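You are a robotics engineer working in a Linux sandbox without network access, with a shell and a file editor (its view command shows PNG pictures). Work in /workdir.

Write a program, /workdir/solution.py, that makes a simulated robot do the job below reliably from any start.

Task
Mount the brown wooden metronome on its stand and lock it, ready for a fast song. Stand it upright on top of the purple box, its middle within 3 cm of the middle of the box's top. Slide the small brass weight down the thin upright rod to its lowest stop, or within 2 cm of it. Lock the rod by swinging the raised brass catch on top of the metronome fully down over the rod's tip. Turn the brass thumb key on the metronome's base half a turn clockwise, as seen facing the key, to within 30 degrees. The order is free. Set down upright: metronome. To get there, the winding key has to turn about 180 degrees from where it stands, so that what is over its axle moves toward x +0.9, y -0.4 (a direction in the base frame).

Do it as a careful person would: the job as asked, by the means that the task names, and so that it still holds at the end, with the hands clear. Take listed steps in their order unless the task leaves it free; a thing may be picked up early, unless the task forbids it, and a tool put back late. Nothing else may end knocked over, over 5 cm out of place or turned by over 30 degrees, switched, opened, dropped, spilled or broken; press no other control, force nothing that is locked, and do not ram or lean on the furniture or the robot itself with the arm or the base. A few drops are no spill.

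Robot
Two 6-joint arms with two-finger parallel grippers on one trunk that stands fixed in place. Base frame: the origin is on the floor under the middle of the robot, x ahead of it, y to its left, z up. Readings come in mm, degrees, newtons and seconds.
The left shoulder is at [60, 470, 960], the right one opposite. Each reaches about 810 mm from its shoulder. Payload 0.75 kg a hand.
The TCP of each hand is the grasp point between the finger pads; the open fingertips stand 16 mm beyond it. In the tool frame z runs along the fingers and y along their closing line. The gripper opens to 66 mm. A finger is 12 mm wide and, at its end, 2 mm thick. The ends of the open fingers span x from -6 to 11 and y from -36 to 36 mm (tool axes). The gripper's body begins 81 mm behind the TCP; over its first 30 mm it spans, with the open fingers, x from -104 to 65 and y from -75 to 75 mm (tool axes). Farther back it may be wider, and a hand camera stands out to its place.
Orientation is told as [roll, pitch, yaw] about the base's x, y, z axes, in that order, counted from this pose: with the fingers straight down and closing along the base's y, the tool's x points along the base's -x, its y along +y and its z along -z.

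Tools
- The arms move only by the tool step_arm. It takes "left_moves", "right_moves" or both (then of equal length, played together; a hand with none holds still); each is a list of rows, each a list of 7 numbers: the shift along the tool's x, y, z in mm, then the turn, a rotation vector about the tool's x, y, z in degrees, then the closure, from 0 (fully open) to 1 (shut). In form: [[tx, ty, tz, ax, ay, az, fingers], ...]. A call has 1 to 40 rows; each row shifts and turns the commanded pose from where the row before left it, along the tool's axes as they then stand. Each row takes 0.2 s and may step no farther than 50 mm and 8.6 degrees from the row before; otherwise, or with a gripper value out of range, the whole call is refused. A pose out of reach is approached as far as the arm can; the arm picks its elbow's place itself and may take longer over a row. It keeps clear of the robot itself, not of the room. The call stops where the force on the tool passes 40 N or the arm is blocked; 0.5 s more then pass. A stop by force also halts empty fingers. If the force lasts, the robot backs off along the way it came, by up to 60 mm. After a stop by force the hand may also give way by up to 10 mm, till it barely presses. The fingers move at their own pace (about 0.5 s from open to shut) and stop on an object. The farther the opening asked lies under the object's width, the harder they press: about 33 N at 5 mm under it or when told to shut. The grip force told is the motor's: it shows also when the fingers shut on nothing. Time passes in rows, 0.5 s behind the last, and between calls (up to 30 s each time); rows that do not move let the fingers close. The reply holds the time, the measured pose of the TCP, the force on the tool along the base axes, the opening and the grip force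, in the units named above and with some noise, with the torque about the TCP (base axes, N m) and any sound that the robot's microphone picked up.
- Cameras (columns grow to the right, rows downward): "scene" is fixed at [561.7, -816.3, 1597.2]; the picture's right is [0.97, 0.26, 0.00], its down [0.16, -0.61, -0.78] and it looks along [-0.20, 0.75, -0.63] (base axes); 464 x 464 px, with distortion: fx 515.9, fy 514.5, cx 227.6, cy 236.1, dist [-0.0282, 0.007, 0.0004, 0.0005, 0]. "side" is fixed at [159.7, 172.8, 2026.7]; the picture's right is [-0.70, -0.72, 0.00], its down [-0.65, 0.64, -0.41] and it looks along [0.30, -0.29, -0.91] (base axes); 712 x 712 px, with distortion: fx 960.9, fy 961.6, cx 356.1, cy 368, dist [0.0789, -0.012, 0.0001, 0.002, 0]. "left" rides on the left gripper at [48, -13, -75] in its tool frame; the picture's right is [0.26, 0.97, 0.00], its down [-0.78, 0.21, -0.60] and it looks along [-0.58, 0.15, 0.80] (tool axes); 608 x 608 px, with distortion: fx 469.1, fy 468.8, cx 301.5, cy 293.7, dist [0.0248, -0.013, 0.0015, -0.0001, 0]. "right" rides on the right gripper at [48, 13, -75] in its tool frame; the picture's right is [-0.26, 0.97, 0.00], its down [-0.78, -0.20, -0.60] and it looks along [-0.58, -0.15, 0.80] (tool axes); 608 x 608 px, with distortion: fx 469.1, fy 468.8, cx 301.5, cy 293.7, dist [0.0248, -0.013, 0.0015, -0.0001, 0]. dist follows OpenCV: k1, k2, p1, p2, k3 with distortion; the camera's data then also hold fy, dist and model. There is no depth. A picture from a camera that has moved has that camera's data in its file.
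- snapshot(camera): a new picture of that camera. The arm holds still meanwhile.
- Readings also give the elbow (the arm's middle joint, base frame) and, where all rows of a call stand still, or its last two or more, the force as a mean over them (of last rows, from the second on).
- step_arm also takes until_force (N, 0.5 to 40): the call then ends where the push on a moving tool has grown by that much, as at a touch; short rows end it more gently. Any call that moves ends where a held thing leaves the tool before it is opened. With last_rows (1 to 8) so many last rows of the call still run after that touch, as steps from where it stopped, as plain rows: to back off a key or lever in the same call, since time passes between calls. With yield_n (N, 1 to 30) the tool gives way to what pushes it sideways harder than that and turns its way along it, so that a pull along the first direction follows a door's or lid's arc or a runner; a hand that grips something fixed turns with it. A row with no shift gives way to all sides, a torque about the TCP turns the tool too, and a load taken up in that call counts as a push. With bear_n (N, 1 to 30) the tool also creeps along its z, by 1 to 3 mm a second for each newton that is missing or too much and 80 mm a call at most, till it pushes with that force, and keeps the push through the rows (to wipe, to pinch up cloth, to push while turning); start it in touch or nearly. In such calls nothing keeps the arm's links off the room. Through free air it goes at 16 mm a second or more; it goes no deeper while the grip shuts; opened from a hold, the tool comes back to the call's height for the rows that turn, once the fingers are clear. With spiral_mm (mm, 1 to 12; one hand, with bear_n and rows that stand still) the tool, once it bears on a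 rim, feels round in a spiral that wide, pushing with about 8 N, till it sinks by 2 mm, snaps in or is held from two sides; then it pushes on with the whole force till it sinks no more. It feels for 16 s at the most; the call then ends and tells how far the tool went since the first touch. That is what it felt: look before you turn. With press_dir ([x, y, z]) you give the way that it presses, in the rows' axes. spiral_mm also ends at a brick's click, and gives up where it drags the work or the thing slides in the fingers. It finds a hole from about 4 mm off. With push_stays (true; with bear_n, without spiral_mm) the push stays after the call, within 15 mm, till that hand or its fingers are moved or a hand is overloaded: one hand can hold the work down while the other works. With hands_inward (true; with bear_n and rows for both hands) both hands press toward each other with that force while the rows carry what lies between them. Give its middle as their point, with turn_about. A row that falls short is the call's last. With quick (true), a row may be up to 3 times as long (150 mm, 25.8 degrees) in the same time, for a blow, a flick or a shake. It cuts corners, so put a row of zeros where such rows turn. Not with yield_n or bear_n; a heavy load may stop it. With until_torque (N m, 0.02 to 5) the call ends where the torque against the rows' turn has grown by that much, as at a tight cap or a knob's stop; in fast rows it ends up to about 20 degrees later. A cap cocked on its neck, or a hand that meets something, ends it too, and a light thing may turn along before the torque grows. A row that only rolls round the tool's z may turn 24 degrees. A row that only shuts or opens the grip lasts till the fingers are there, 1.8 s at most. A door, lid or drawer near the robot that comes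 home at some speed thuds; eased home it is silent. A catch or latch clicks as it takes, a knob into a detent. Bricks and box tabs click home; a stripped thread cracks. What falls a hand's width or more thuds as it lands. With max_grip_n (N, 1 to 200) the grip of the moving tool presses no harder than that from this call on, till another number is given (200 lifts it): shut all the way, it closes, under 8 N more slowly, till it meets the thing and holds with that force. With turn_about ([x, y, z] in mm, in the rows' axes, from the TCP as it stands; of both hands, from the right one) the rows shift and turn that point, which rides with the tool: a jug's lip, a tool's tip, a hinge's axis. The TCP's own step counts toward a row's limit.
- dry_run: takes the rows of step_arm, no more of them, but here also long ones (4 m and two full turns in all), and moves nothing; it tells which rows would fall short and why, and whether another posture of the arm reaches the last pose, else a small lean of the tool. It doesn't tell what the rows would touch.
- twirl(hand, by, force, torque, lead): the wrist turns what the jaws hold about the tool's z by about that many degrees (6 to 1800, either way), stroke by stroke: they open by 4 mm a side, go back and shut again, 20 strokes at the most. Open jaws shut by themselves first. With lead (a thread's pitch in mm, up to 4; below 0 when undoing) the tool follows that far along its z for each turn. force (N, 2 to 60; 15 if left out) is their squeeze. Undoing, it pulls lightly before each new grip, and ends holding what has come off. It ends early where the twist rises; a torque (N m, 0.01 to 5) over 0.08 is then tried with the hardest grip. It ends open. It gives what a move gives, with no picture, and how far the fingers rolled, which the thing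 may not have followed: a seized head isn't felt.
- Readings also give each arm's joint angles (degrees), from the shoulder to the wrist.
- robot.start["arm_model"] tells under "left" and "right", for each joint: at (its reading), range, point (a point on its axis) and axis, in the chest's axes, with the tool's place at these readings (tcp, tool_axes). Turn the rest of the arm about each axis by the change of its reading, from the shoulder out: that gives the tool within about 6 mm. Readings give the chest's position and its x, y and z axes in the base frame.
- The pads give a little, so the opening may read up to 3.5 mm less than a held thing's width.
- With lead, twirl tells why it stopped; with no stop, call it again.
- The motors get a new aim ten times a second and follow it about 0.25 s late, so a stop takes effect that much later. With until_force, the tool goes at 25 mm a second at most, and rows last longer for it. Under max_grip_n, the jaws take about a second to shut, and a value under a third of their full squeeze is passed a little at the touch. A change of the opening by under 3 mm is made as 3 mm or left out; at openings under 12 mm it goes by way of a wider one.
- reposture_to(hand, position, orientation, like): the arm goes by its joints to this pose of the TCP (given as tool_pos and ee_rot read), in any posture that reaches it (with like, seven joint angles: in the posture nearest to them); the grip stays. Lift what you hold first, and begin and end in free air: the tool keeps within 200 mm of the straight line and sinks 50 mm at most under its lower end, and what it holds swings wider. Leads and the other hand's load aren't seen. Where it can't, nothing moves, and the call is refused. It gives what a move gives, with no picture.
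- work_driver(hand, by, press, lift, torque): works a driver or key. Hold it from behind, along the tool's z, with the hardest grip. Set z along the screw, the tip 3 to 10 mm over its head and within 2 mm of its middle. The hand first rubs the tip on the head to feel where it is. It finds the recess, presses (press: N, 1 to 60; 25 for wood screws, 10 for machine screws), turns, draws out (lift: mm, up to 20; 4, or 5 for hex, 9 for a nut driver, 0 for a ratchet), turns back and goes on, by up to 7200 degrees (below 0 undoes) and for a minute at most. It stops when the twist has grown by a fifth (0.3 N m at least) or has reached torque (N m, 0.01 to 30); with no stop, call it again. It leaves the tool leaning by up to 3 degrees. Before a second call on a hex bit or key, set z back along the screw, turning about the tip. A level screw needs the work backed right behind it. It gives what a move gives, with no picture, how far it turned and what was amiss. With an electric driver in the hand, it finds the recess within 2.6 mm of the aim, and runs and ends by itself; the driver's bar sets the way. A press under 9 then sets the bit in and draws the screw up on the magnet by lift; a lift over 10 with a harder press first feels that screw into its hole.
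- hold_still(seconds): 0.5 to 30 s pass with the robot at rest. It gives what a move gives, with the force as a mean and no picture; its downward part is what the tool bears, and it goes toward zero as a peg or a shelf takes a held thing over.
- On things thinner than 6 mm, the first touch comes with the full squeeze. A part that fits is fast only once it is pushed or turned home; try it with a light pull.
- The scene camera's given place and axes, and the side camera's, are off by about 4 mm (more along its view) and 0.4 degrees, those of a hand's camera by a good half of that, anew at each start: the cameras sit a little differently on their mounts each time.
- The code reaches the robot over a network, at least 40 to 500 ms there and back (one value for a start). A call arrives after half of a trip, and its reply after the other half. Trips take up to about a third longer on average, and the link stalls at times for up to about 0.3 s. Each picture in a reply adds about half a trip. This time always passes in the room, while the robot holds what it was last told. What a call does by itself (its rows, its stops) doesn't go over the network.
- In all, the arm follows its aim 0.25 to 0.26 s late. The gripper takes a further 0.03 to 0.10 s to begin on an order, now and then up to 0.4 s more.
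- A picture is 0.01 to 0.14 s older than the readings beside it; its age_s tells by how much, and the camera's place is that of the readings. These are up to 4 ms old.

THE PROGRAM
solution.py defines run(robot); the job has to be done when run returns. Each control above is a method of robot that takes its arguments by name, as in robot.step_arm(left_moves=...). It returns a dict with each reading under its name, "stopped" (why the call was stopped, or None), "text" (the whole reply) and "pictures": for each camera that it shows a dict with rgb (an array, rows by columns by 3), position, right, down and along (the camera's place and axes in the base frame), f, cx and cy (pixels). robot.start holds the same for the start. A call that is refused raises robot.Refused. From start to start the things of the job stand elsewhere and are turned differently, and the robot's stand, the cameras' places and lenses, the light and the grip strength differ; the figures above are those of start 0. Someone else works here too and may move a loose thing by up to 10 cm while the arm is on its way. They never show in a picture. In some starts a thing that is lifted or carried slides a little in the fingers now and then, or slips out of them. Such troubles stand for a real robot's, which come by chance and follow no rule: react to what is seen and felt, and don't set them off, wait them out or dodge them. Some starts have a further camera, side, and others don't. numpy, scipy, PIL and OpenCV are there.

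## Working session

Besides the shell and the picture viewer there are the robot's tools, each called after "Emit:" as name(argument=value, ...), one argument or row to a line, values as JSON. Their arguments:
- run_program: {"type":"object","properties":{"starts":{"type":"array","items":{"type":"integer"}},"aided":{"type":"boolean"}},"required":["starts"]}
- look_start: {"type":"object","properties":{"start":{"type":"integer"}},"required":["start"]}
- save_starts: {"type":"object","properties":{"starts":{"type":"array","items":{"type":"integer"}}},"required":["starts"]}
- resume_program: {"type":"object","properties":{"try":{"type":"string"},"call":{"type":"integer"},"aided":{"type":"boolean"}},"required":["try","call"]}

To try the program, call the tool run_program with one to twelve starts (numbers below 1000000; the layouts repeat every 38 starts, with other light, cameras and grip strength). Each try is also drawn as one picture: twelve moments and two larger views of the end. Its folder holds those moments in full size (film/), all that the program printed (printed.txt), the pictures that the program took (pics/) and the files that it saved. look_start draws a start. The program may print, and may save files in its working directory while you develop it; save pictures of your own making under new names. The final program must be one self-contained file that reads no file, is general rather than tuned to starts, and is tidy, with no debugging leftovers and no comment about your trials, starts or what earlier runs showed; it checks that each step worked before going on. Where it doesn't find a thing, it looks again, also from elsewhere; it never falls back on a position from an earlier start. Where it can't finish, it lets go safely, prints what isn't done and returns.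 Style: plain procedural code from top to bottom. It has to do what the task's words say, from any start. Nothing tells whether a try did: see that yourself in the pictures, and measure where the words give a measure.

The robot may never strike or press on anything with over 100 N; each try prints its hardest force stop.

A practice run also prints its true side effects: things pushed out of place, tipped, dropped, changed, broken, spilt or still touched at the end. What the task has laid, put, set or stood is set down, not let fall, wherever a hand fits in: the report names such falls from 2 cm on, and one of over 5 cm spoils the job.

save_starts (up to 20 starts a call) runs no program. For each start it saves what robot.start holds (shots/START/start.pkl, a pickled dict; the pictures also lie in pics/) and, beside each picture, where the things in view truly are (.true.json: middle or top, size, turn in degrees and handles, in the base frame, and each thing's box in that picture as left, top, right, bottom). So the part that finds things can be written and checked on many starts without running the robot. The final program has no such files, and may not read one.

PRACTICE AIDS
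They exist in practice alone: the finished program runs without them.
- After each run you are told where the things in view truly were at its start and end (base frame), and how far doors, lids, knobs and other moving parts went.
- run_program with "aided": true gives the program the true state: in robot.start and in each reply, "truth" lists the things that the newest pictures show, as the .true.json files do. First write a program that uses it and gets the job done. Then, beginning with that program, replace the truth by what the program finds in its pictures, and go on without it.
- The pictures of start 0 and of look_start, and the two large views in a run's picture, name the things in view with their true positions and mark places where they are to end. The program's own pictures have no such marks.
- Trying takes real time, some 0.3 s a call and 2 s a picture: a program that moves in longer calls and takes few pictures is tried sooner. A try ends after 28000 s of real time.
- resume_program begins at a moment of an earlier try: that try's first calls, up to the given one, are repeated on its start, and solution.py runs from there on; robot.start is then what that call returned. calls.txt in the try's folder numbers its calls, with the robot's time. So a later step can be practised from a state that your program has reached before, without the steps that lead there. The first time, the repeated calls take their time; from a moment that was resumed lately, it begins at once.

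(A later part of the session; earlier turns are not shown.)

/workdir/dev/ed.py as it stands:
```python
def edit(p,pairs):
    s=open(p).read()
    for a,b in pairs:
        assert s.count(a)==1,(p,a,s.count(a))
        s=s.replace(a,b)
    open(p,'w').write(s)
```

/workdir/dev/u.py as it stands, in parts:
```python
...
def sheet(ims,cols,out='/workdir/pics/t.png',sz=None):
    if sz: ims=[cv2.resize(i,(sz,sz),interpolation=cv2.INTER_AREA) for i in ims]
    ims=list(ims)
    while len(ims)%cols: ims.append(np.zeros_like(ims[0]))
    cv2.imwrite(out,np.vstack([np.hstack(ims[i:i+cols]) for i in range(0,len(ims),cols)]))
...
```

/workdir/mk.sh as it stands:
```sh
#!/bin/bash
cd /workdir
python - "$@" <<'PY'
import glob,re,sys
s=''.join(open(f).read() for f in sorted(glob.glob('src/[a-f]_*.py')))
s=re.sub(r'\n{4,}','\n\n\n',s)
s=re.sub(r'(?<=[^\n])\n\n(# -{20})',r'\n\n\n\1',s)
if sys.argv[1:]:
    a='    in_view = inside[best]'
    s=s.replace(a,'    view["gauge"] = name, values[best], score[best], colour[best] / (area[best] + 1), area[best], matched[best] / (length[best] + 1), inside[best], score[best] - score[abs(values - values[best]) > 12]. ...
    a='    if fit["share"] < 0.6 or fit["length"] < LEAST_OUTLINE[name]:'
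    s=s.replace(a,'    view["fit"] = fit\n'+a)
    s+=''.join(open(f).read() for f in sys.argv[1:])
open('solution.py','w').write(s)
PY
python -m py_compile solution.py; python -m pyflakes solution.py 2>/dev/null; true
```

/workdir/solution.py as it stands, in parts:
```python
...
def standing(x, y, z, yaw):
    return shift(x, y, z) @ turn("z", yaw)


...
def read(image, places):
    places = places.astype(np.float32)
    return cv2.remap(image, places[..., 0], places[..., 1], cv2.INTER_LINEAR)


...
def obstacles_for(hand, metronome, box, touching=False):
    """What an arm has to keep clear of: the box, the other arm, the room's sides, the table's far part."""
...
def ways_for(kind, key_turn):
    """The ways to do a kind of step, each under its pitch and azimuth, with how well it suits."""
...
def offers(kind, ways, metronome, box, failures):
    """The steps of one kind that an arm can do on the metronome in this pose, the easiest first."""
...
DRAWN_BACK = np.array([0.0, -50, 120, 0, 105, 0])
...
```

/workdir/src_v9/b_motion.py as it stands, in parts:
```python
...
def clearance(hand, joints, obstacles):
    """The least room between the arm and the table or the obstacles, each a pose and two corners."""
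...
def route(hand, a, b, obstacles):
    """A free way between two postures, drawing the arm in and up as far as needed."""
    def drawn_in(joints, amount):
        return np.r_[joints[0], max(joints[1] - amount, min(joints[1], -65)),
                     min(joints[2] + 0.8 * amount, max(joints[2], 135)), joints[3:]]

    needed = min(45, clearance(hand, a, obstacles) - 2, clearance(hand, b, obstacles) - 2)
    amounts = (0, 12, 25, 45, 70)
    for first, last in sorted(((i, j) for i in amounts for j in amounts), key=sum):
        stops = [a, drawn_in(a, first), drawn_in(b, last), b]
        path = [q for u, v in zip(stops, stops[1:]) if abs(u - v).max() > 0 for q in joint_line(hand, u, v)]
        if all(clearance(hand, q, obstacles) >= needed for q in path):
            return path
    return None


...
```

```bash
cd /workdir && python - <<'EOF'
exec(open('dev/ed.py').read())
edit('src/b_motion.py',[
('''    needed = min(45, clearance(hand, a, obstacles) - 2, clearance(hand, b, obstacles) - 2)
    amounts = (0, 12, 25, 45, 70)
    for first, last in sorted(((i, j) for i in amounts for j in amounts), key=sum):
''','''    room = min(47, clearance(hand, a, obstacles), clearance(hand, b, obstacles))
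    detours = sorted(itertools.product((0, 12, 25, 45, 70), repeat=2), key=sum)
    for needed, (first, last) in itertools.product((room - 2, 0.75 * room), detours):
''')])
EOF
./mk.sh && cp -r src src_v10 && cp solution.py final_v6.py.txt && md5sum solution.py && awk 'length>120{print FILENAME": "FNR}' solution.py; grep -n "open(\|pickle\|truth\|LOG" solution.py; diff final_v5.py.txt solution.py; cd dev; python - <<'EOF'
exec(open('u.py').read())
m,b=standing(371,-124,880,165),standing(586,-46,880,138)
o=offers('catch',ways_for('catch',None),m,b,[])[0]
print(len(route('right',DRAWN_BACK,o['joints'],obstacles_for('right',m,b))))
EOF
```

```text
65c03a3132b11eacf4f402a37f358748  solution.py
197,199c197,199
<     needed = min(45, clearance(hand, a, obstacles) - 2, clearance(hand, b, obstacles) - 2)
<     amounts = (0, 12, 25, 45, 70)
<     for first, last in sorted(((i, j) for i in amounts for j in amounts), key=sum):
---
>     room = min(47, clearance(hand, a, obstacles), clearance(hand, b, obstacles))
>     detours = sorted(itertools.product((0, 12, 25, 45, 70), repeat=2), key=sum)
>     for needed, (first, last) in itertools.product((room - 2, 0.75 * room), detours):
637a638
>     Its score counts hidden corners against it; its evidence is the length of outline that the pictures bear out.
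642c643
<         fits = []
---
>         fits, evidence = [], 0
646,647c647,649
<             score = fit["share"] * colour(view, silhouette(view, fit["pose"], model["blocks"])) * min(1, whole / 0.7)
<             fits.append((score, fit["pose"]))
---
>             likeness = fit["share"] * colour(view, silhouette(view, fit["pose"], model["blocks"]))
>             fits.append((likeness * min(1, whole / 0.7), fit["pose"]))
>             evidence += likeness * fit["length"]
652c654,655
<             best = {"score": score, "pose": standing(mean[0, 3], mean[1, 3], pose[2, 3], yaw_of(mean))}
---
>             best = {"score": score, "evidence": evidence,
>                     "pose": standing(mean[0, 3], mean[1, 3], pose[2, 3], yaw_of(mean))}
1139c1142,1143
<     return dict(kept, kept=True) if kept["score"] > max(0.1, found["score"] - 0.15) else found
---
>     as_good = kept["score"] > found["score"] - 0.15 or kept["evidence"] > 0.8 * found["evidence"]
>     return dict(kept, kept=True) if as_good and kept["score"] > 0.1 else found
14
```

Emit:
run_program(
  starts=[307,308,309,310,311,312,313,314,315,316,338,341],
)

```text
start 307: the program ran to its end; ended at 168 s after 72 calls; force stops 0; side effects: none; picture: runs/058_start307/film.png
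truly, at the start (base frame, mm): metronome middle [491.0, -171.0, 993.0], turned 120.0 degrees; pedal box middle [452.0, -13.0, 912.0], turned -88.0 degrees; metronome weight middle [515.0, -157.0, 1033.0], slid to 45.0 (shut 0.0, open 90.0); metronome catch middle [505.0, -163.0, 1119.0], turned to 80.0 degrees (shut 0.0, open 80.0); winding key middle [532.0, -118.0, 910.0], turned to -0.0 degrees (shut 0.0, open 360.0); metronome pendulum middle [514.0, -157.0, 1018.0], turned to 0.0 degrees (shut -28.0, open 28.0)
truly, at the end (base frame, mm): metronome middle [452.0, -13.0, 1057.0], turned 180.0 degrees; pedal box middle [452.0, -13.0, 912.0], turned -88.0 degrees; metronome weight middle [451.0, 15.0, 1053.0], slid to -0.0 (shut 0.0, open 90.0); metronome catch middle [452.0, 14.0, 1164.0], turned to -0.0 degrees (shut 0.0, open 80.0); winding key middle [427.0, 49.0, 975.0], turned to 178.1 degrees (shut 0.0, open 360.0)
truly, parts that move: metronome weight slides from 0 (shut) to 90 (open) mm: 45 at the start, -0 to 45 on the way, -0 at the end; metronome catch turns from 0 (shut) to 80 (open) degrees: 80 at the start, -0 to 80 on the way, -0 at the end; winding key turns from 0 (shut) to 360 (open) degrees: -0 at the start, -0.8 to 178.1 on the way, 178.1 at the end; metronome pendulum turns from -28 (shut) to 28 (open) degrees: 0 at the start, -0.3 to 0.4 on the way, 0.4 at the end
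Done.

start 308: the program ran to its end; ended at 203 s after 79 calls; force stops 0; side effects: none; picture: runs/058_start308/film.png
truly, at the start (base frame, mm): metronome middle [396.0, -116.0, 993.0], turned -30.0 degrees; pedal box middle [571.0, 78.0, 912.0], turned -102.0 degrees; metronome weight middle [382.0, -140.0, 1033.0], slid to 45.0 (shut 0.0, open 90.0); metronome catch middle [388.0, -130.0, 1119.0], turned to 80.0 degrees (shut 0.0, open 80.0); winding key middle [386.0, -182.0, 910.0], turned to -0.0 degrees (shut 0.0, open 360.0); metronome pendulum middle [382.0, -139.0, 1018.0], turned to 0.0 degrees (shut -28.0, open 28.0)
truly, at the end (base frame, mm): metronome middle [573.0, 87.0, 1057.0], turned -59.0 degrees; pedal box middle [571.0, 78.0, 912.0], turned -102.0 degrees; metronome weight middle [550.0, 72.0, 1053.0], slid to -0.0 (shut 0.0, open 90.0); metronome catch middle [550.0, 73.0, 1164.0], turned to -0.0 degrees (shut 0.0, open 80.0); winding key middle [533.0, 33.0, 975.0], turned to 183.7 degrees (shut 0.0, open 360.0)
truly, parts that move: metronome weight slides from 0 (shut) to 90 (open) mm: 45 at the start, -0 to 45 on the way, -0 at the end; metronome catch turns from 0 (shut) to 80 (open) degrees: 80 at the start, -0 to 80 on the way, -0 at the end; winding key turns from 0 (shut) to 360 (open) degrees: -0 at the start, -0 to 183.7 on the way, 183.7 at the end; metronome pendulum turns from -28 (shut) to 28 (open) degrees: 0 at the start, 0 to 0.4 on the way, 0.4 at the end
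Done.

start 309: the program ran to its end; ended at 178 s after 78 calls; force stops 0; side effects: none; picture: runs/058_start309/film.png
truly, at the start (base frame, mm): metronome middle [382.0, -125.0, 993.0], turned -108.0 degrees; pedal box middle [609.0, -24.0, 912.0], turned -67.0 degrees; metronome weight middle [355.0, -116.0, 1033.0], slid to 45.0 (shut 0.0, open 90.0); metronome catch middle [366.0, -120.0, 1119.0], turned to 80.0 degrees (shut 0.0, open 80.0); winding key middle [315.0, -130.0, 910.0], turned to -0.0 degrees (shut 0.0, open 360.0); metronome pendulum middle [356.0, -117.0, 1018.0], turned to 0.0 degrees (shut -28.0, open 28.0)
truly, at the end (base frame, mm): metronome middle [613.0, -22.0, 1057.0], turned -78.0 degrees; pedal box middle [609.0, -24.0, 912.0], turned -67.0 degrees; metronome weight middle [585.0, -29.0, 1053.0], slid to -0.0 (shut 0.0, open 90.0); metronome catch middle [586.0, -28.0, 1164.0], turned to -0.0 degrees (shut 0.0, open 80.0); winding key middle [557.0, -60.0, 975.0], turned to 179.0 degrees (shut 0.0, open 360.0)
truly, parts that move: metronome weight slides from 0 (shut) to 90 (open) mm: 45 at the start, -0 to 45 on the way, -0 at the end; metronome catch turns from 0 (shut) to 80 (open) degrees: 80 at the start, -0 to 80 on the way, -0 at the end; winding key turns from 0 (shut) to 360 (open) degrees: -0 at the start, -0.1 to 179 on the way, 179 at the end; metronome pendulum turns from -28 (shut) to 28 (open) degrees: 0 at the start, 0 to 0.4 on the way, 0.4 at the end
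Done.

start 310: the program ran to its end; ended at 282 s after 126 calls; force stops 0; side effects: none; picture: runs/058_start310/film.png
truly, at the start (base frame, mm): metronome middle [524.0, -205.0, 993.0], turned 81.0 degrees; pedal box middle [544.0, 77.0, 912.0], turned 13.0 degrees; metronome weight middle [552.0, -210.0, 1033.0], slid to 45.0 (shut 0.0, open 90.0); metronome catch middle [540.0, -208.0, 1119.0], turned to 80.0 degrees (shut 0.0, open 80.0); winding key middle [590.0, -191.0, 910.0], turned to -0.0 degrees (shut 0.0, open 360.0); metronome pendulum middle [551.0, -209.0, 1018.0], turned to 0.0 degrees (shut -28.0, open 28.0)
truly, at the end (base frame, mm): metronome middle [554.0, 58.0, 1057.0], turned -157.0 degrees; pedal box middle [557.0, 73.0, 912.0], turned 6.0 degrees; metronome weight middle [543.0, 84.0, 1053.0], slid to -0.0 (shut 0.0, open 90.0); metronome catch middle [544.0, 83.0, 1164.0], turned to -0.0 degrees (shut 0.0, open 80.0); winding key middle [507.0, 106.0, 975.0], turned to 174.6 degrees (shut 0.0, open 360.0)
truly, parts that move: metronome weight slides from 0 (shut) to 90 (open) mm: 45 at the start, -0 to 45 on the way, -0 at the end; metronome catch turns from 0 (shut) to 80 (open) degrees: 80 at the start, -0 to 80 on the way, -0 at the end; winding key turns from 0 (shut) to 360 (open) degrees: -0 at the start, -0.4 to 174.6 on the way, 174.6 at the end; metronome pendulum turns from -28 (shut) to 28 (open) degrees: 0 at the start, -0.4 to 0.4 on the way, 0.4 at the end
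The carry step did not work; looking again.
Done.

start 311: the program ran to its end; ended at 397 s after 152 calls; force stops 0; side effects: none; picture: runs/058_start311/film.png
truly, at the start (base frame, mm): metronome middle [362.0, -154.0, 993.0], turned 134.0 degrees; pedal box middle [568.0, 75.0, 912.0], turned -27.0 degrees; metronome weight middle [382.0, -134.0, 1033.0], slid to 45.0 (shut 0.0, open 90.0); metronome catch middle [374.0, -143.0, 1119.0], turned to 80.0 degrees (shut 0.0, open 80.0); winding key middle [389.0, -93.0, 910.0], turned to -0.0 degrees (shut 0.0, open 360.0); metronome pendulum middle [381.0, -135.0, 1018.0], turned to 0.0 degrees (shut -28.0, open 28.0)
truly, at the end (base frame, mm): metronome middle [563.0, 69.0, 1057.0], turned -111.0 degrees; pedal box middle [568.0, 75.0, 912.0], turned -27.0 degrees; metronome weight middle [537.0, 78.0, 1053.0], slid to -0.0 (shut 0.0, open 90.0); metronome catch middle [538.0, 79.0, 1164.0], turned to -0.0 degrees (shut 0.0, open 80.0); winding key middle [496.0, 68.0, 975.0], turned to 184.6 degrees (shut 0.0, open 360.0)
truly, parts that move: metronome weight slides from 0 (shut) to 90 (open) mm: 45 at the start, -0 to 46.9 on the way, -0 at the end; metronome catch turns from 0 (shut) to 80 (open) degrees: 80 at the start, -0 to 80 on the way, -0 at the end; winding key turns from 0 (shut) to 360 (open) degrees: -0 at the start, -0 to 184.6 on the way, 184.6 at the end; metronome pendulum turns from -28 (shut) to 28 (open) degrees: 0 at the start, -0.4 to 0.4 on the way, 0.4 at the end
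The metronome slipped from the hand.
The carry step did not work; looking again.
The metronome has fallen over.
Done.

start 312: the program ran to its end; ended at 250 s after 103 calls; force stops 0; side effects: none; picture: runs/058_start312/film.png
truly, at the start (base frame, mm): metronome middle [416.0, 1.0, 993.0], turned 65.0 degrees; pedal box middle [565.0, 62.0, 912.0], turned 167.0 degrees; metronome weight middle [441.0, -11.0, 1033.0], slid to 45.0 (shut 0.0, open 90.0); metronome catch middle [431.0, -6.0, 1119.0], turned to 80.0 degrees (shut 0.0, open 80.0); winding key middle [483.0, -3.0, 910.0], turned to -0.0 degrees (shut 0.0, open 360.0)
truly, at the end (base frame, mm): metronome middle [571.0, 63.0, 1057.0], turned -24.0 degrees; pedal box middle [565.0, 62.0, 912.0], turned 167.0 degrees; metronome weight middle [560.0, 38.0, 1053.0], slid to -0.0 (shut 0.0, open 90.0); metronome catch middle [560.0, 39.0, 1164.0], turned to -0.0 degrees (shut 0.0, open 80.0); winding key middle [568.0, -4.0, 975.0], turned to 185.4 degrees (shut 0.0, open 360.0)
truly, parts that move: metronome weight slides from 0 (shut) to 90 (open) mm: 45 at the start, -0 to 45 on the way, -0 at the end; metronome catch turns from 0 (shut) to 80 (open) degrees: 80 at the start, -0 to 80 on the way, -0 at the end; winding key turns from 0 (shut) to 360 (open) degrees: -0 at the start, -0 to 185.4 on the way, 185.4 at the end; metronome pendulum turns from -28 (shut) to 28 (open) degrees: 0 at the start, 0 to 0.4 on the way, 0.4 at the end
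Done.

start 313: the program ran to its end; ended at 225 s after 101 calls; force stops 0; side effects: none; picture: runs/058_start313/film.png
truly, at the start (base frame, mm): metronome middle [362.0, -190.0, 993.0], turned -138.0 degrees; pedal box middle [527.0, 121.0, 912.0], turned 40.0 degrees; metronome weight middle [343.0, -169.0, 1033.0], slid to 45.0 (shut 0.0, open 90.0); metronome catch middle [351.0, -178.0, 1119.0], turned to 80.0 degrees (shut 0.0, open 80.0); winding key middle [302.0, -160.0, 910.0], turned to -0.0 degrees (shut 0.0, open 360.0); metronome pendulum middle [344.0, -170.0, 1018.0], turned to 0.0 degrees (shut -28.0, open 28.0)
truly, at the end (base frame, mm): metronome middle [534.0, 123.0, 1057.0], turned -153.0 degrees; pedal box middle [527.0, 121.0, 912.0], turned 40.0 degrees; metronome weight middle [521.0, 148.0, 1053.0], slid to -0.0 (shut 0.0, open 90.0); metronome catch middle [522.0, 147.0, 1164.0], turned to -0.0 degrees (shut 0.0, open 80.0); winding key middle [484.0, 168.0, 975.0], turned to 178.8 degrees (shut 0.0, open 360.0)
truly, parts that move: metronome weight slides from 0 (shut) to 90 (open) mm: 45 at the start, -0 to 45 on the way, -0 at the end; metronome catch turns from 0 (shut) to 80 (open) degrees: 80 at the start, -0 to 80 on the way, -0 at the end; winding key turns from 0 (shut) to 360 (open) degrees: -0 at the start, -0 to 178.8 on the way, 178.8 at the end; metronome pendulum turns from -28 (shut) to 28 (open) degrees: 0 at the start, -0.4 to 0.4 on the way, 0.4 at the end
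Done.

start 314: the program ran to its end; ended at 208 s after 80 calls; force stops 0; side effects: none; picture: runs/058_start314/film.png
truly, at the start (base frame, mm): metronome middle [436.0, 34.0, 993.0], turned 144.0 degrees; pedal box middle [573.0, 137.0, 912.0], turned 4.0 degrees; metronome weight middle [452.0, 57.0, 1033.0], slid to 45.0 (shut 0.0, open 90.0); metronome catch middle [446.0, 47.0, 1119.0], turned to 80.0 degrees (shut 0.0, open 80.0); winding key middle [452.0, 99.0, 910.0], turned to -0.0 degrees (shut 0.0, open 360.0)
truly, at the end (base frame, mm): metronome middle [573.0, 127.0, 1057.0], turned -171.0 degrees; pedal box middle [573.0, 137.0, 912.0], turned 4.0 degrees; metronome weight middle [568.0, 154.0, 1053.0], slid to -0.0 (shut 0.0, open 90.0); metronome catch middle [569.0, 153.0, 1164.0], turned to -0.0 degrees (shut 0.0, open 80.0); winding key middle [539.0, 184.0, 975.0], turned to 175.2 degrees (shut 0.0, open 360.0)
truly, parts that move: metronome weight slides from 0 (shut) to 90 (open) mm: 45 at the start, -0 to 45 on the way, -0 at the end; metronome catch turns from 0 (shut) to 80 (open) degrees: 80 at the start, -0 to 80 on the way, -0 at the end; winding key turns from 0 (shut) to 360 (open) degrees: -0 at the start, -1.3 to 175.2 on the way, 175.2 at the end; metronome pendulum turns from -28 (shut) to 28 (open) degrees: 0 at the start, -0.1 to 0.4 on the way, 0.4 at the end
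Done.

start 315: the program ran to its end; ended at 205 s after 97 calls; force stops 0; side effects: none; picture: runs/058_start315/film.png
truly, at the start (base frame, mm): metronome middle [439.0, -131.0, 993.0], turned -145.0 degrees; pedal box middle [545.0, 57.0, 912.0], turned -41.0 degrees; metronome weight middle [423.0, -108.0, 1033.0], slid to 45.0 (shut 0.0, open 90.0); metronome catch middle [430.0, -118.0, 1119.0], turned to 80.0 degrees (shut 0.0, open 80.0); winding key middle [383.0, -95.0, 910.0], turned to -0.0 degrees (shut 0.0, open 360.0); metronome pendulum middle [423.0, -109.0, 1018.0], turned to 0.0 degrees (shut -28.0, open 28.0)
truly, at the end (base frame, mm): metronome middle [554.0, 58.0, 1057.0], turned -143.0 degrees; pedal box middle [545.0, 57.0, 912.0], turned -41.0 degrees; metronome weight middle [537.0, 80.0, 1053.0], slid to -0.0 (shut 0.0, open 90.0); metronome catch middle [538.0, 79.0, 1164.0], turned to -0.0 degrees (shut 0.0, open 80.0); winding key middle [497.0, 93.0, 975.0], turned to 180.3 degrees (shut 0.0, open 360.0)
truly, parts that move: metronome weight slides from 0 (shut) to 90 (open) mm: 45 at the start, -0 to 45 on the way, -0 at the end; metronome catch turns from 0 (shut) to 80 (open) degrees: 80 at the start, -0 to 80 on the way, -0 at the end; winding key turns from 0 (shut) to 360 (open) degrees: -0 at the start, -0.2 to 180.3 on the way, 180.3 at the end; metronome pendulum turns from -28 (shut) to 28 (open) degrees: 0 at the start, -0.1 to 0.4 on the way, 0.4 at the end
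Done.

start 316: the program ran to its end; ended at 237 s after 95 calls; force stops 0; side effects: none; picture: runs/058_start316/film.png
truly, at the start (base frame, mm): metronome middle [511.0, -174.0, 993.0], turned -108.0 degrees; pedal box middle [630.0, 183.0, 912.0], turned 5.0 degrees; metronome weight middle [484.0, -165.0, 1033.0], slid to 45.0 (shut 0.0, open 90.0); metronome catch middle [495.0, -169.0, 1119.0], turned to 80.0 degrees (shut 0.0, open 80.0); winding key middle [444.0, -178.0, 910.0], turned to -0.0 degrees (shut 0.0, open 360.0); metronome pendulum middle [485.0, -166.0, 1018.0], turned to 0.0 degrees (shut -28.0, open 28.0)
truly, at the end (base frame, mm): metronome middle [630.0, 178.0, 1057.0], turned -92.0 degrees; pedal box middle [630.0, 183.0, 912.0], turned 5.0 degrees; metronome weight middle [602.0, 178.0, 1053.0], slid to -0.0 (shut 0.0, open 90.0); metronome catch middle [603.0, 178.0, 1164.0], turned to -0.0 degrees (shut 0.0, open 80.0); winding key middle [567.0, 154.0, 975.0], turned to 179.6 degrees (shut 0.0, open 360.0)
truly, parts that move: metronome weight slides from 0 (shut) to 90 (open) mm: 45 at the start, -0 to 45 on the way, -0 at the end; metronome catch turns from 0 (shut) to 80 (open) degrees: 80 at the start, -0 to 80 on the way, -0 at the end; winding key turns from 0 (shut) to 360 (open) degrees: -0 at the start, -0 to 179.6 on the way, 179.6 at the end; metronome pendulum turns from -28 (shut) to 28 (open) degrees: 0 at the start, -0.4 to 0.4 on the way, 0.4 at the end
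Done.

start 338: the program ran to its end; ended at 154 s after 72 calls; force stops 0; side effects: none; picture: runs/058_start338/film.png
truly, at the start (base frame, mm): metronome middle [384.0, -115.0, 993.0], turned -116.0 degrees; pedal box middle [431.0, 95.0, 912.0], turned 43.0 degrees; metronome weight middle [359.0, -103.0, 1033.0], slid to 45.0 (shut 0.0, open 90.0); metronome catch middle [369.0, -108.0, 1119.0], turned to 80.0 degrees (shut 0.0, open 80.0); winding key middle [317.0, -110.0, 910.0], turned to -0.0 degrees (shut 0.0, open 360.0); metronome pendulum middle [360.0, -103.0, 1018.0], turned to 0.0 degrees (shut -28.0, open 28.0)
truly, at the end (base frame, mm): metronome middle [432.0, 98.0, 1057.0], turned -41.0 degrees; pedal box middle [431.0, 95.0, 912.0], turned 43.0 degrees; metronome weight middle [414.0, 77.0, 1053.0], slid to -0.0 (shut 0.0, open 90.0); metronome catch middle [414.0, 78.0, 1164.0], turned to -0.0 degrees (shut 0.0, open 80.0); winding key middle [410.0, 35.0, 975.0], turned to 178.4 degrees (shut 0.0, open 360.0)
truly, parts that move: metronome weight slides from 0 (shut) to 90 (open) mm: 45 at the start, -0 to 45 on the way, -0 at the end; metronome catch turns from 0 (shut) to 80 (open) degrees: 80 at the start, -0 to 80 on the way, -0 at the end; winding key turns from 0 (shut) to 360 (open) degrees: -0 at the start, -0.2 to 178.4 on the way, 178.4 at the end; metronome pendulum turns from -28 (shut) to 28 (open) degrees: 0 at the start, -0.4 to 0.4 on the way, 0.4 at the end
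Done.

start 341: the program ran to its end; ended at 241 s after 100 calls; force stops 0; side effects: none; picture: runs/058_start341/film.png
truly, at the start (base frame, mm): metronome middle [372.0, -130.0, 993.0], turned 164.0 degrees; pedal box middle [587.0, -52.0, 912.0], turned 138.0 degrees; metronome weight middle [380.0, -103.0, 1033.0], slid to 45.0 (shut 0.0, open 90.0); metronome catch middle [377.0, -114.0, 1119.0], turned to 80.0 degrees (shut 0.0, open 80.0); winding key middle [365.0, -63.0, 910.0], turned to -0.0 degrees (shut 0.0, open 360.0); metronome pendulum middle [380.0, -104.0, 1018.0], turned to 0.0 degrees (shut -28.0, open 28.0)
truly, at the end (base frame, mm): metronome middle [589.0, -54.0, 1057.0], turned -155.0 degrees; pedal box middle [587.0, -52.0, 912.0], turned 138.0 degrees; metronome weight middle [577.0, -29.0, 1053.0], slid to -0.0 (shut 0.0, open 90.0); metronome catch middle [577.0, -30.0, 1164.0], turned to -0.0 degrees (shut 0.0, open 80.0); winding key middle [540.0, -9.0, 975.0], turned to 180.1 degrees (shut 0.0, open 360.0)
truly, parts that move: metronome weight slides from 0 (shut) to 90 (open) mm: 45 at the start, -0 to 45 on the way, -0 at the end; metronome catch turns from 0 (shut) to 80 (open) degrees: 80 at the start, -0 to 80 on the way, -0 at the end; winding key turns from 0 (shut) to 360 (open) degrees: -0 at the start, -0.2 to 180.1 on the way, 180.1 at the end; metronome pendulum turns from -28 (shut) to 28 (open) degrees: 0 at the start, -0.4 to 0.4 on the way, 0.4 at the end
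The carry step did not work; looking again.
Done.
```

```bash
cd /workdir && md5sum solution.py final_v6.py.txt && ls runs | tail -15 && cat dev/u.py | head -60 && ls runs/058_310* 
```

```text
65c03a3132b11eacf4f402a37f358748  solution.py
65c03a3132b11eacf4f402a37f358748  final_v6.py.txt
057_start300
057_start303
057_start306
058_start307
058_start308
058_start309
058_start310
058_start311
058_start312
058_start313
058_start314
058_start315
058_start316
058_start338
058_start341
import sys, pickle, json, glob, time, os
for f in sorted(glob.glob('/workdir/src/[a-f]_*.py')): exec(compile(open(f).read(),f,'exec'))
def load_pic(png):
    d=json.load(open(png[:-4]+'.json')); d={k:(np.array(v) if isinstance(v,list) else v) for k,v in d.items()}
    d['rgb']=cv2.imread(png)[:,:,::-1].copy(); return d
def truth(s):
    T={}
    for f in sorted(glob.glob(f'/workdir/shots/{s}/pics/*.true.json')):
        for t in json.load(open(f))['things']: T[t['name']]=t
    return T
def true_pose(t): return standing(t['centre'][0],t['centre'][1],t['foot_top_z'][0],t['yaw'])
def overlay(view,pose,model,im=None,col=(0,255,0),g=.6):
    if im is None: im=np.ascontiguousarray((255*(np.clip(view['rgb'],0,255)[:,:,::-1]/255.)**g).astype(np.uint8))
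    for a,b in (pixels(view,pose,edge_pieces(view,pose,model,6))*16).round().astype(int): cv2.line(im,tuple(map(int,a)),tuple(map(int,b)),col,1,cv2.LINE_AA,4)
    return im
def sheet(ims,cols,out='/workdir/pics/t.png',sz=None):
    if sz: ims=[cv2.resize(i,(sz,sz),interpolation=cv2.INTER_AREA) for i in ims]
    ims=list(ims)
    while len(ims)%cols: ims.append(np.zeros_like(ims[0]))
    cv2.imwrite(out,np.vstack([np.hstack(ims[i:i+cols]) for i in range(0,len(ims),cols)]))
def load_sights(pattern):
    out=[]
    for d in sorted(glob.glob('/workdir/runs/'+pattern)):
        if not os.path.exists(d+'/sights.pkl'): continue
        snaps=[int(l.split()[0][1:]) for l in open(d+'/log.txt') if ' snap ' in l]
        files=sorted(f for f in glob.glob(d+'/pics/*.png') if not os.path.basename(f).startswith('000'))
        for r in pickle.load(open(d+'/sights.pkl','rb')):
            r['file']=files[snaps.index(r['n'])]; r['run']=os.path.basename(d); T=r['truth']
            r['true']=dict(weight=108+T['metronome weight']['now'],catch=T['metronome catch']['now'],key=T['winding key']['now'],rod=T['metronome pendulum']['now']) if 'metronome weight' in T and 'metronome catch' in T and 'winding key' in T else None
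            out.append(r)
    return out
def view_of(r):
    v=prepared(load_pic(r['file']),r['eye']); ignore(v,r['eye']@inv(r['mount']),on_both_fingers(FINGER_HULL,r['gap']),3); return vls: cannot access 'runs/058_310*': No such file or directory
```

```bash
cd /workdir && ls runs/058_start310 runs/058_start310/film && cd dev && cat > endsheet.py <<'E'
exec(open('u.py').read())
ims=[]
for d in sorted(glob.glob('/workdir/runs/058_*')):
    im=cv2.imread(d+'/film.png')[600:1000,120:520].copy()
    cv2.putText(im,d[-3:],(5,25),0,.8,(0,255,255),2)
    ims.append(im)
sheet(ims,4)
E
python3 endsheet.py; for s in 310 311 341; do echo == $s; cat ../runs/058_start$s/printed.txt; done
```

```text
runs/058_start310:
calls.txt
film
film.png
pics
printed.txt
solution.py

runs/058_start310/film:
00_0s.png
01_18s.png
02_53s.png
03_69s.png
04_88s.png
05_105s.png
06_130s.png
07_157s.png
08_187s.png
09_203s.png
10_244s.png
11_282s.png
== 310
The carry step did not work; looking again.
Done.
== 311
The metronome slipped from the hand.
The carry step did not work; looking again.
The metronome has fallen over.
Done.
== 341
The carry step did not work; looking again.
Done.
```

View /workdir/pics/t.png

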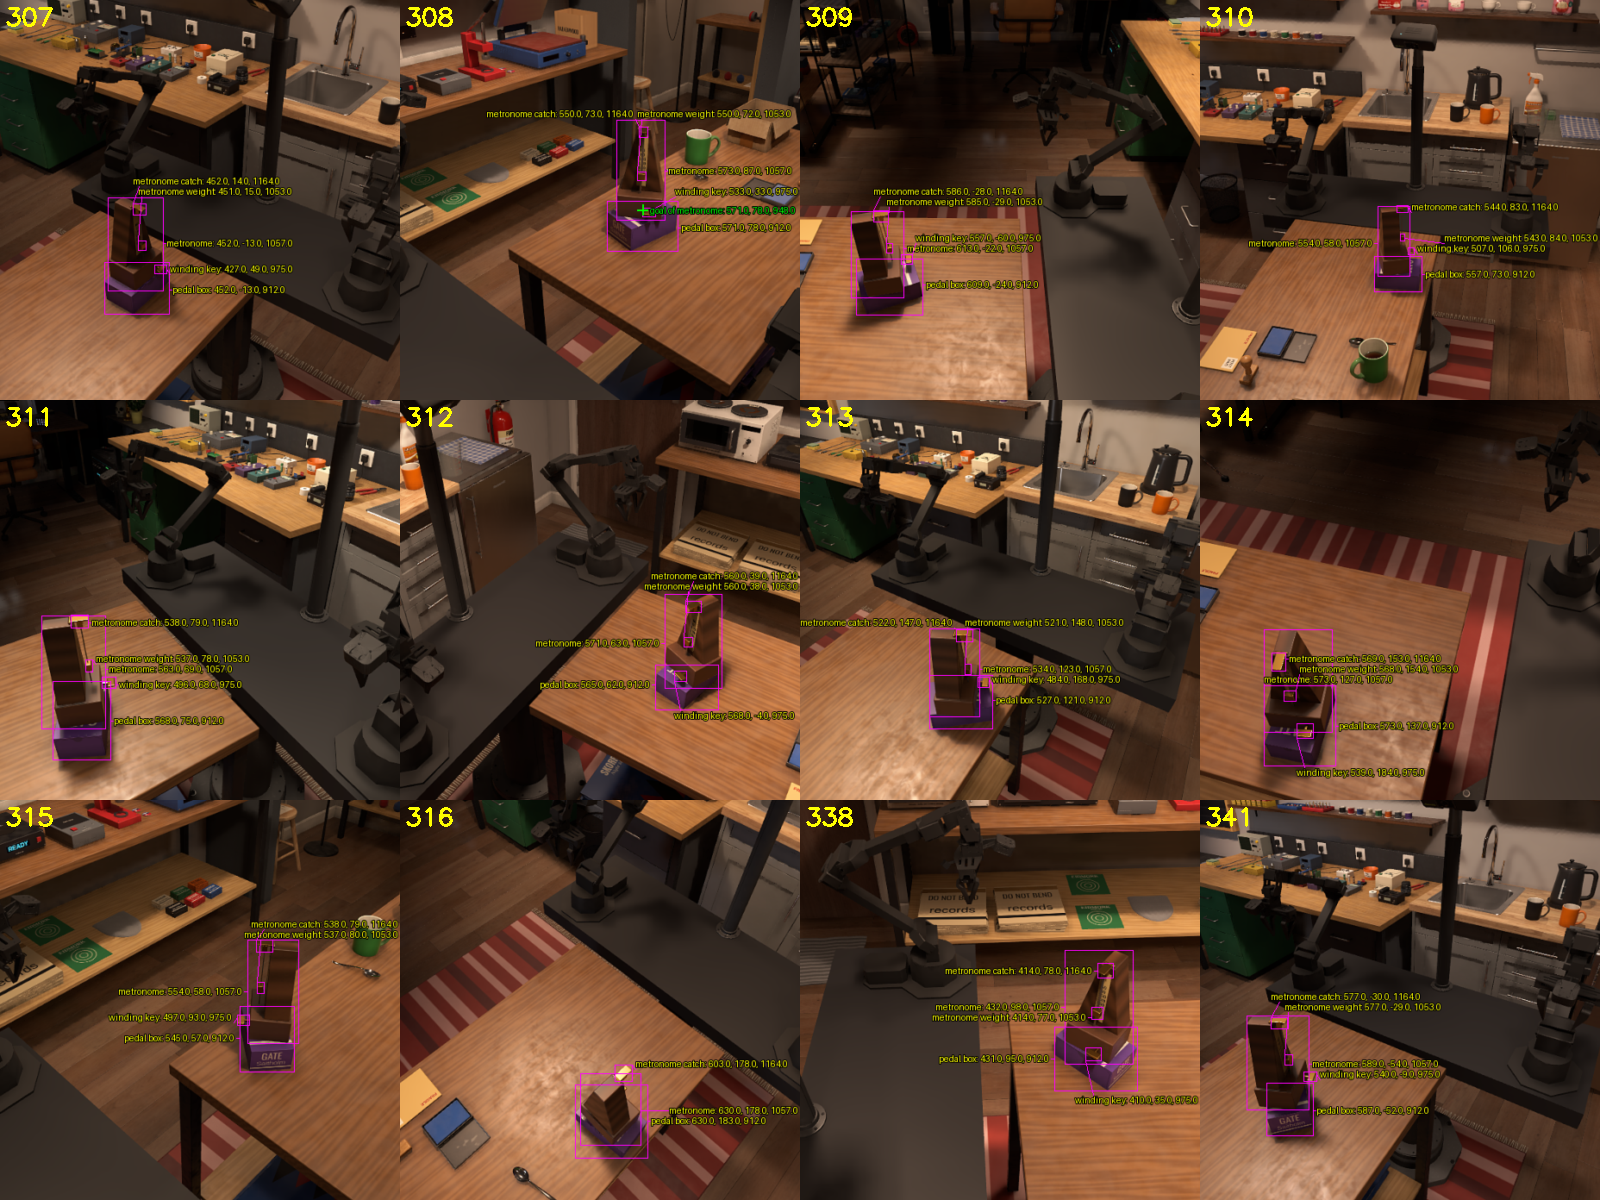

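View /workdir/runs/058_start311/film.png

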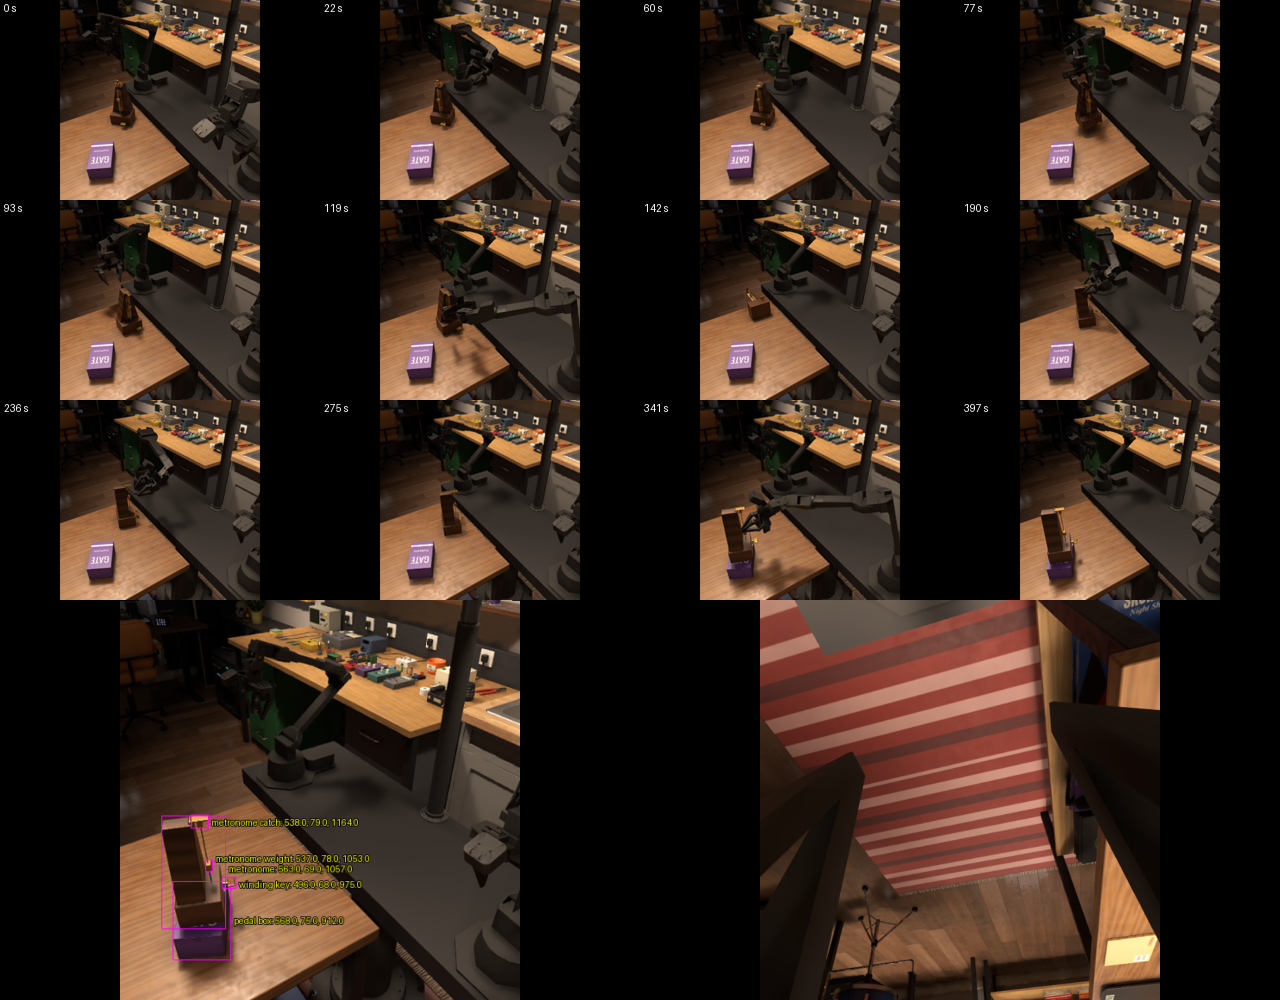

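View /workdir/runs/058_start310/film.png

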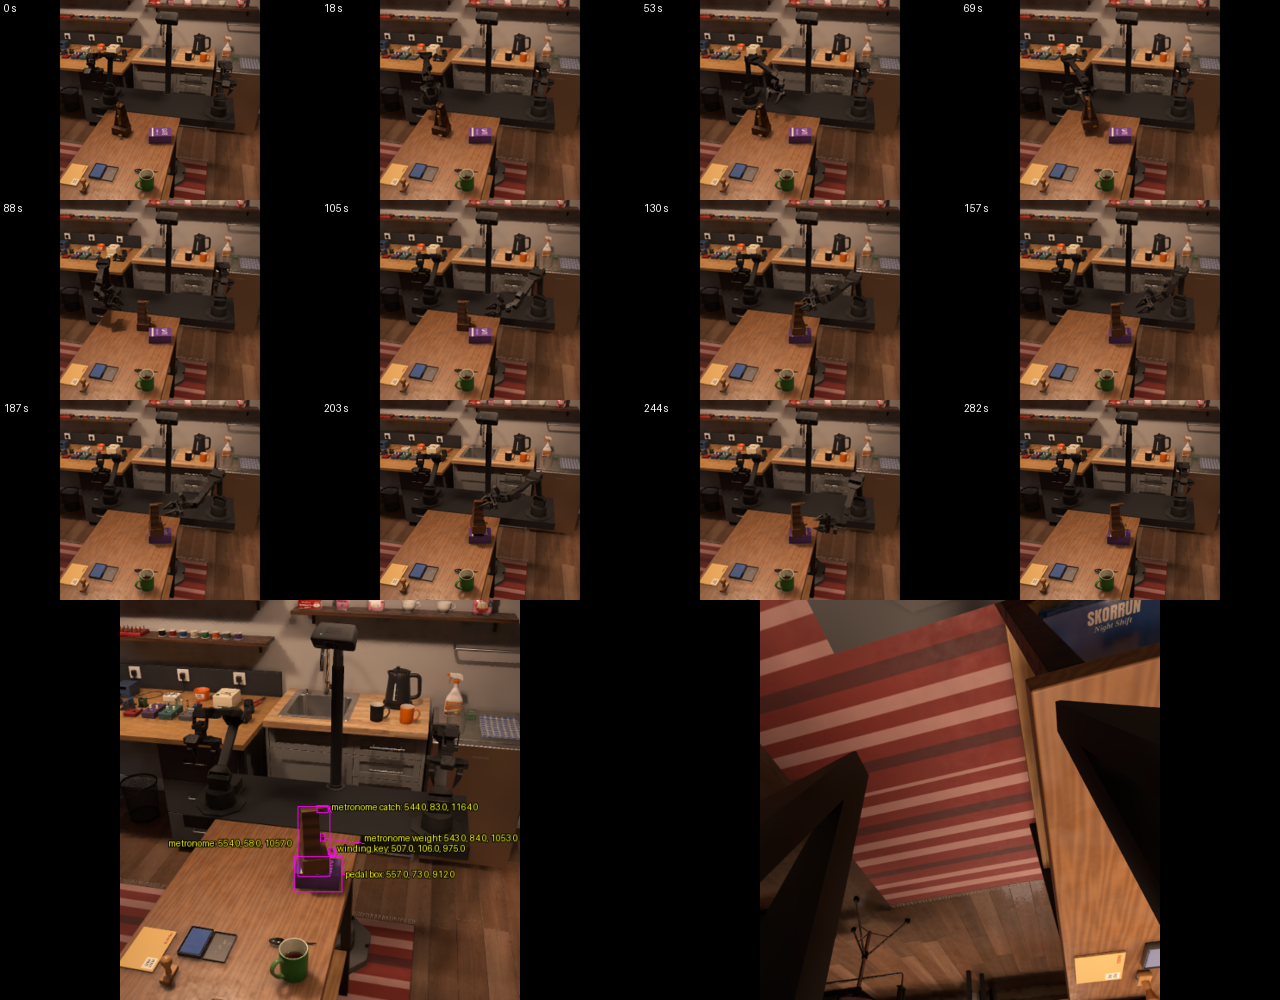

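View /workdir/runs/058_start341/film.png

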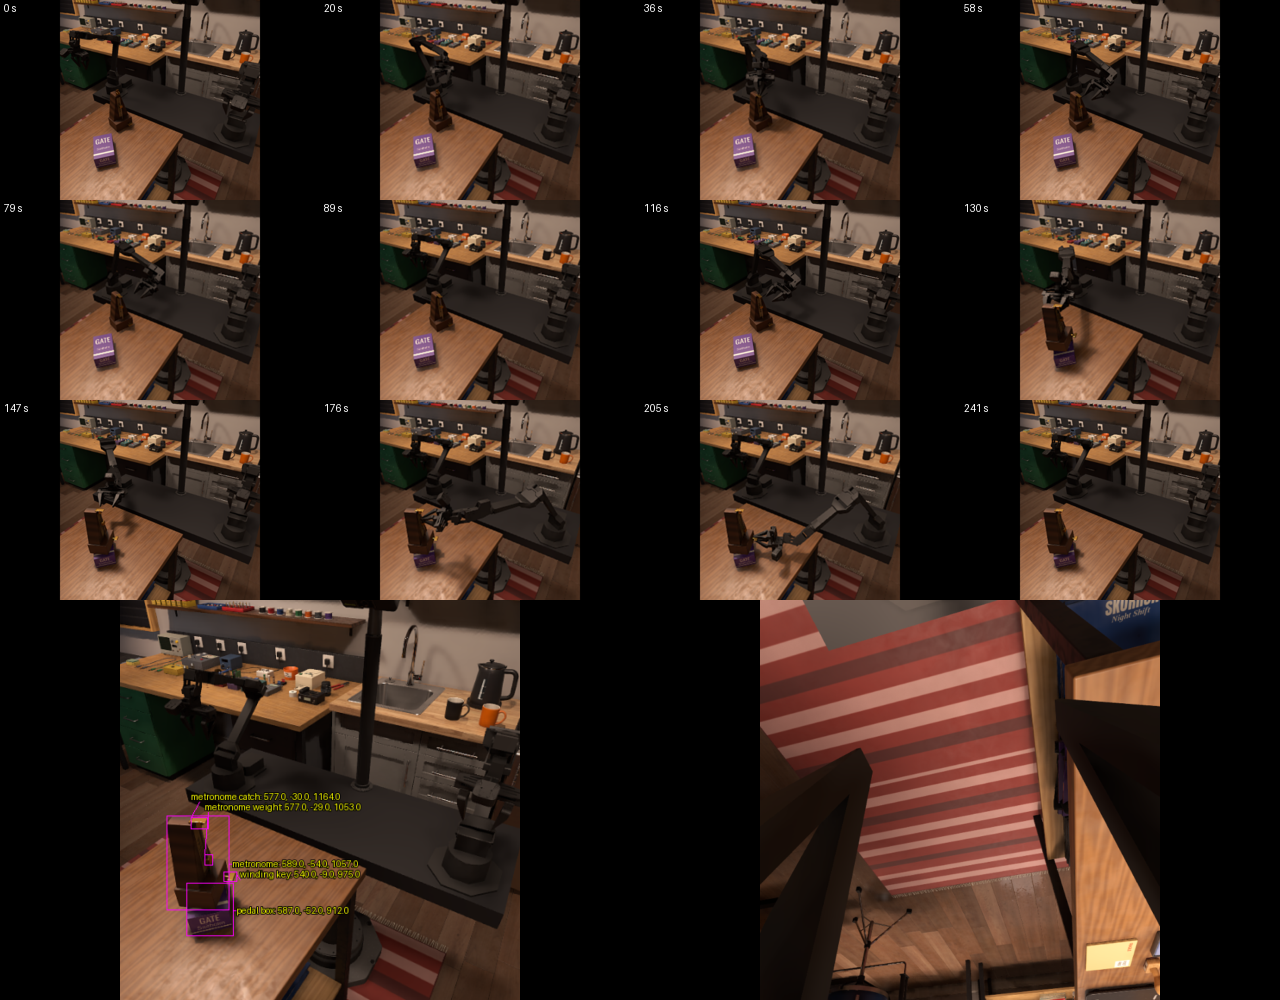

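```bash
cd /workdir && wc -l solution.py && cat runs/058_start311/calls.txt | cut -c1-150 | head -130
```

```text
1595 solution.py
1 1.1 s reposture_to
2 3.0 s step_arm
3 3.8 s reposture_to
4 5.7 s step_arm
5 5.8 s snapshot
6 6.1 s snapshot
7 21.9 s step_arm
8 22.0 s snapshot
9 25.4 s step_arm
10 25.5 s snapshot
11 28.5 s step_arm
12 30.3 s step_arm
13 32.6 s step_arm
14 38.0 s step_arm
15 42.5 s step_arm
16 43.9 s step_arm
17 44.1 s snapshot
18 47.3 s step_arm
19 59.6 s step_arm
20 59.7 s snapshot
21 62.9 s step_arm
22 63.1 s snapshot
23 64.3 s snapshot
24 64.6 s snapshot
25 68.4 s step_arm
26 70.6 s step_arm
27 71.9 s step_arm
28 73.3 s step_arm
29 77.1 s step_arm
30 77.2 s snapshot
31 77.4 s snapshot
32 82.2 s step_arm
33 83.9 s step_arm
34 84.9 s step_arm
35 86.1 s step_arm
36 90.5 s step_arm
37 91.5 s step_arm
38 91.6 s snapshot
39 92.7 s snapshot
40 92.9 s snapshot
41 105.1 s step_arm
42 111.0 s step_arm
43 111.1 s snapshot
44 115.3 s step_arm
45 115.4 s snapshot
46 118.7 s snapshot
47 118.9 s snapshot
48 122.8 s step_arm
49 124.7 s step_arm
50 126.4 s step_arm
51 128.8 s step_arm
52 130.2 s step_arm
53 134.5 s step_arm
54 135.5 s step_arm
55 136.4 s reposture_to
56 141.9 s step_arm
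57 142.1 s snapshot
58 142.3 s snapshot
59 170.5 s step_arm
60 170.7 s snapshot
61 174.5 s step_arm
62 174.6 s snapshot
63 178.2 s step_arm
64 179.9 s step_arm
65 181.1 s step_arm
66 186.1 s step_arm
67 187.9 s step_arm
68 189.8 s step_arm
69 190.8 s step_arm
70 192.0 s step_arm
71 195.8 s step_arm
72 196.9 s step_arm
73 201.8 s step_arm
74 201.9 s snapshot
75 202.1 s snapshot
76 230.2 s step_arm
77 230.3 s snapshot
78 233.9 s step_arm
79 234.1 s snapshot
80 236.2 s snapshot
81 236.5 s snapshot
82 240.3 s step_arm
83 241.9 s step_arm
84 243.1 s step_arm
85 244.6 s step_arm
86 246.9 s step_arm
87 248.3 s step_arm
88 250.1 s step_arm
89 251.2 s step_arm
90 252.5 s step_arm
91 256.8 s step_arm
92 257.9 s step_arm
93 258.0 s snapshot
94 259.5 s snapshot
95 259.7 s snapshot
96 269.4 s reposture_to
97 274.9 s step_arm
98 282.8 s step_arm
99 283.0 s snapshot
100 286.7 s step_arm
101 286.8 s snapshot
102 290.8 s snapshot
103 291.0 s snapshot
104 294.8 s step_arm
105 295.9 s step_arm
106 296.9 s step_arm
107 298.6 s step_arm
108 299.8 s step_arm
109 301.5 s step_arm
110 302.7 s step_arm
111 305.7 s step_arm
112 305.9 s snapshot
113 306.1 s snapshot
114 310.5 s step_arm
115 312.1 s step_arm
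116 313.2 s step_arm
117 314.4 s step_arm
118 318.6 s step_arm
119 319.7 s step_arm
120 319.8 s snapshot
121 321.6 s snapshot
122 321.8 s snapshot
123 328.0 s step_arm
124 328.1 s snapshot
125 331.8 s step_arm
126 331.9 s snapshot
127 335.5 s step_arm
128 336.9 s step_arm
129 338.4 s step_arm
130 341.4 s step_arm
```

```bash
cd /workdir && ./mk.sh dev/dbg.py && wc -l solution.py src/*
```

```text
  1722 solution.py
    97 src/a_geom.py
   247 src/b_motion.py
   512 src/c_vision.py
   223 src/d_plan.py
   480 src/e_steps.py
    37 src/f_run.py
  3318 total
```

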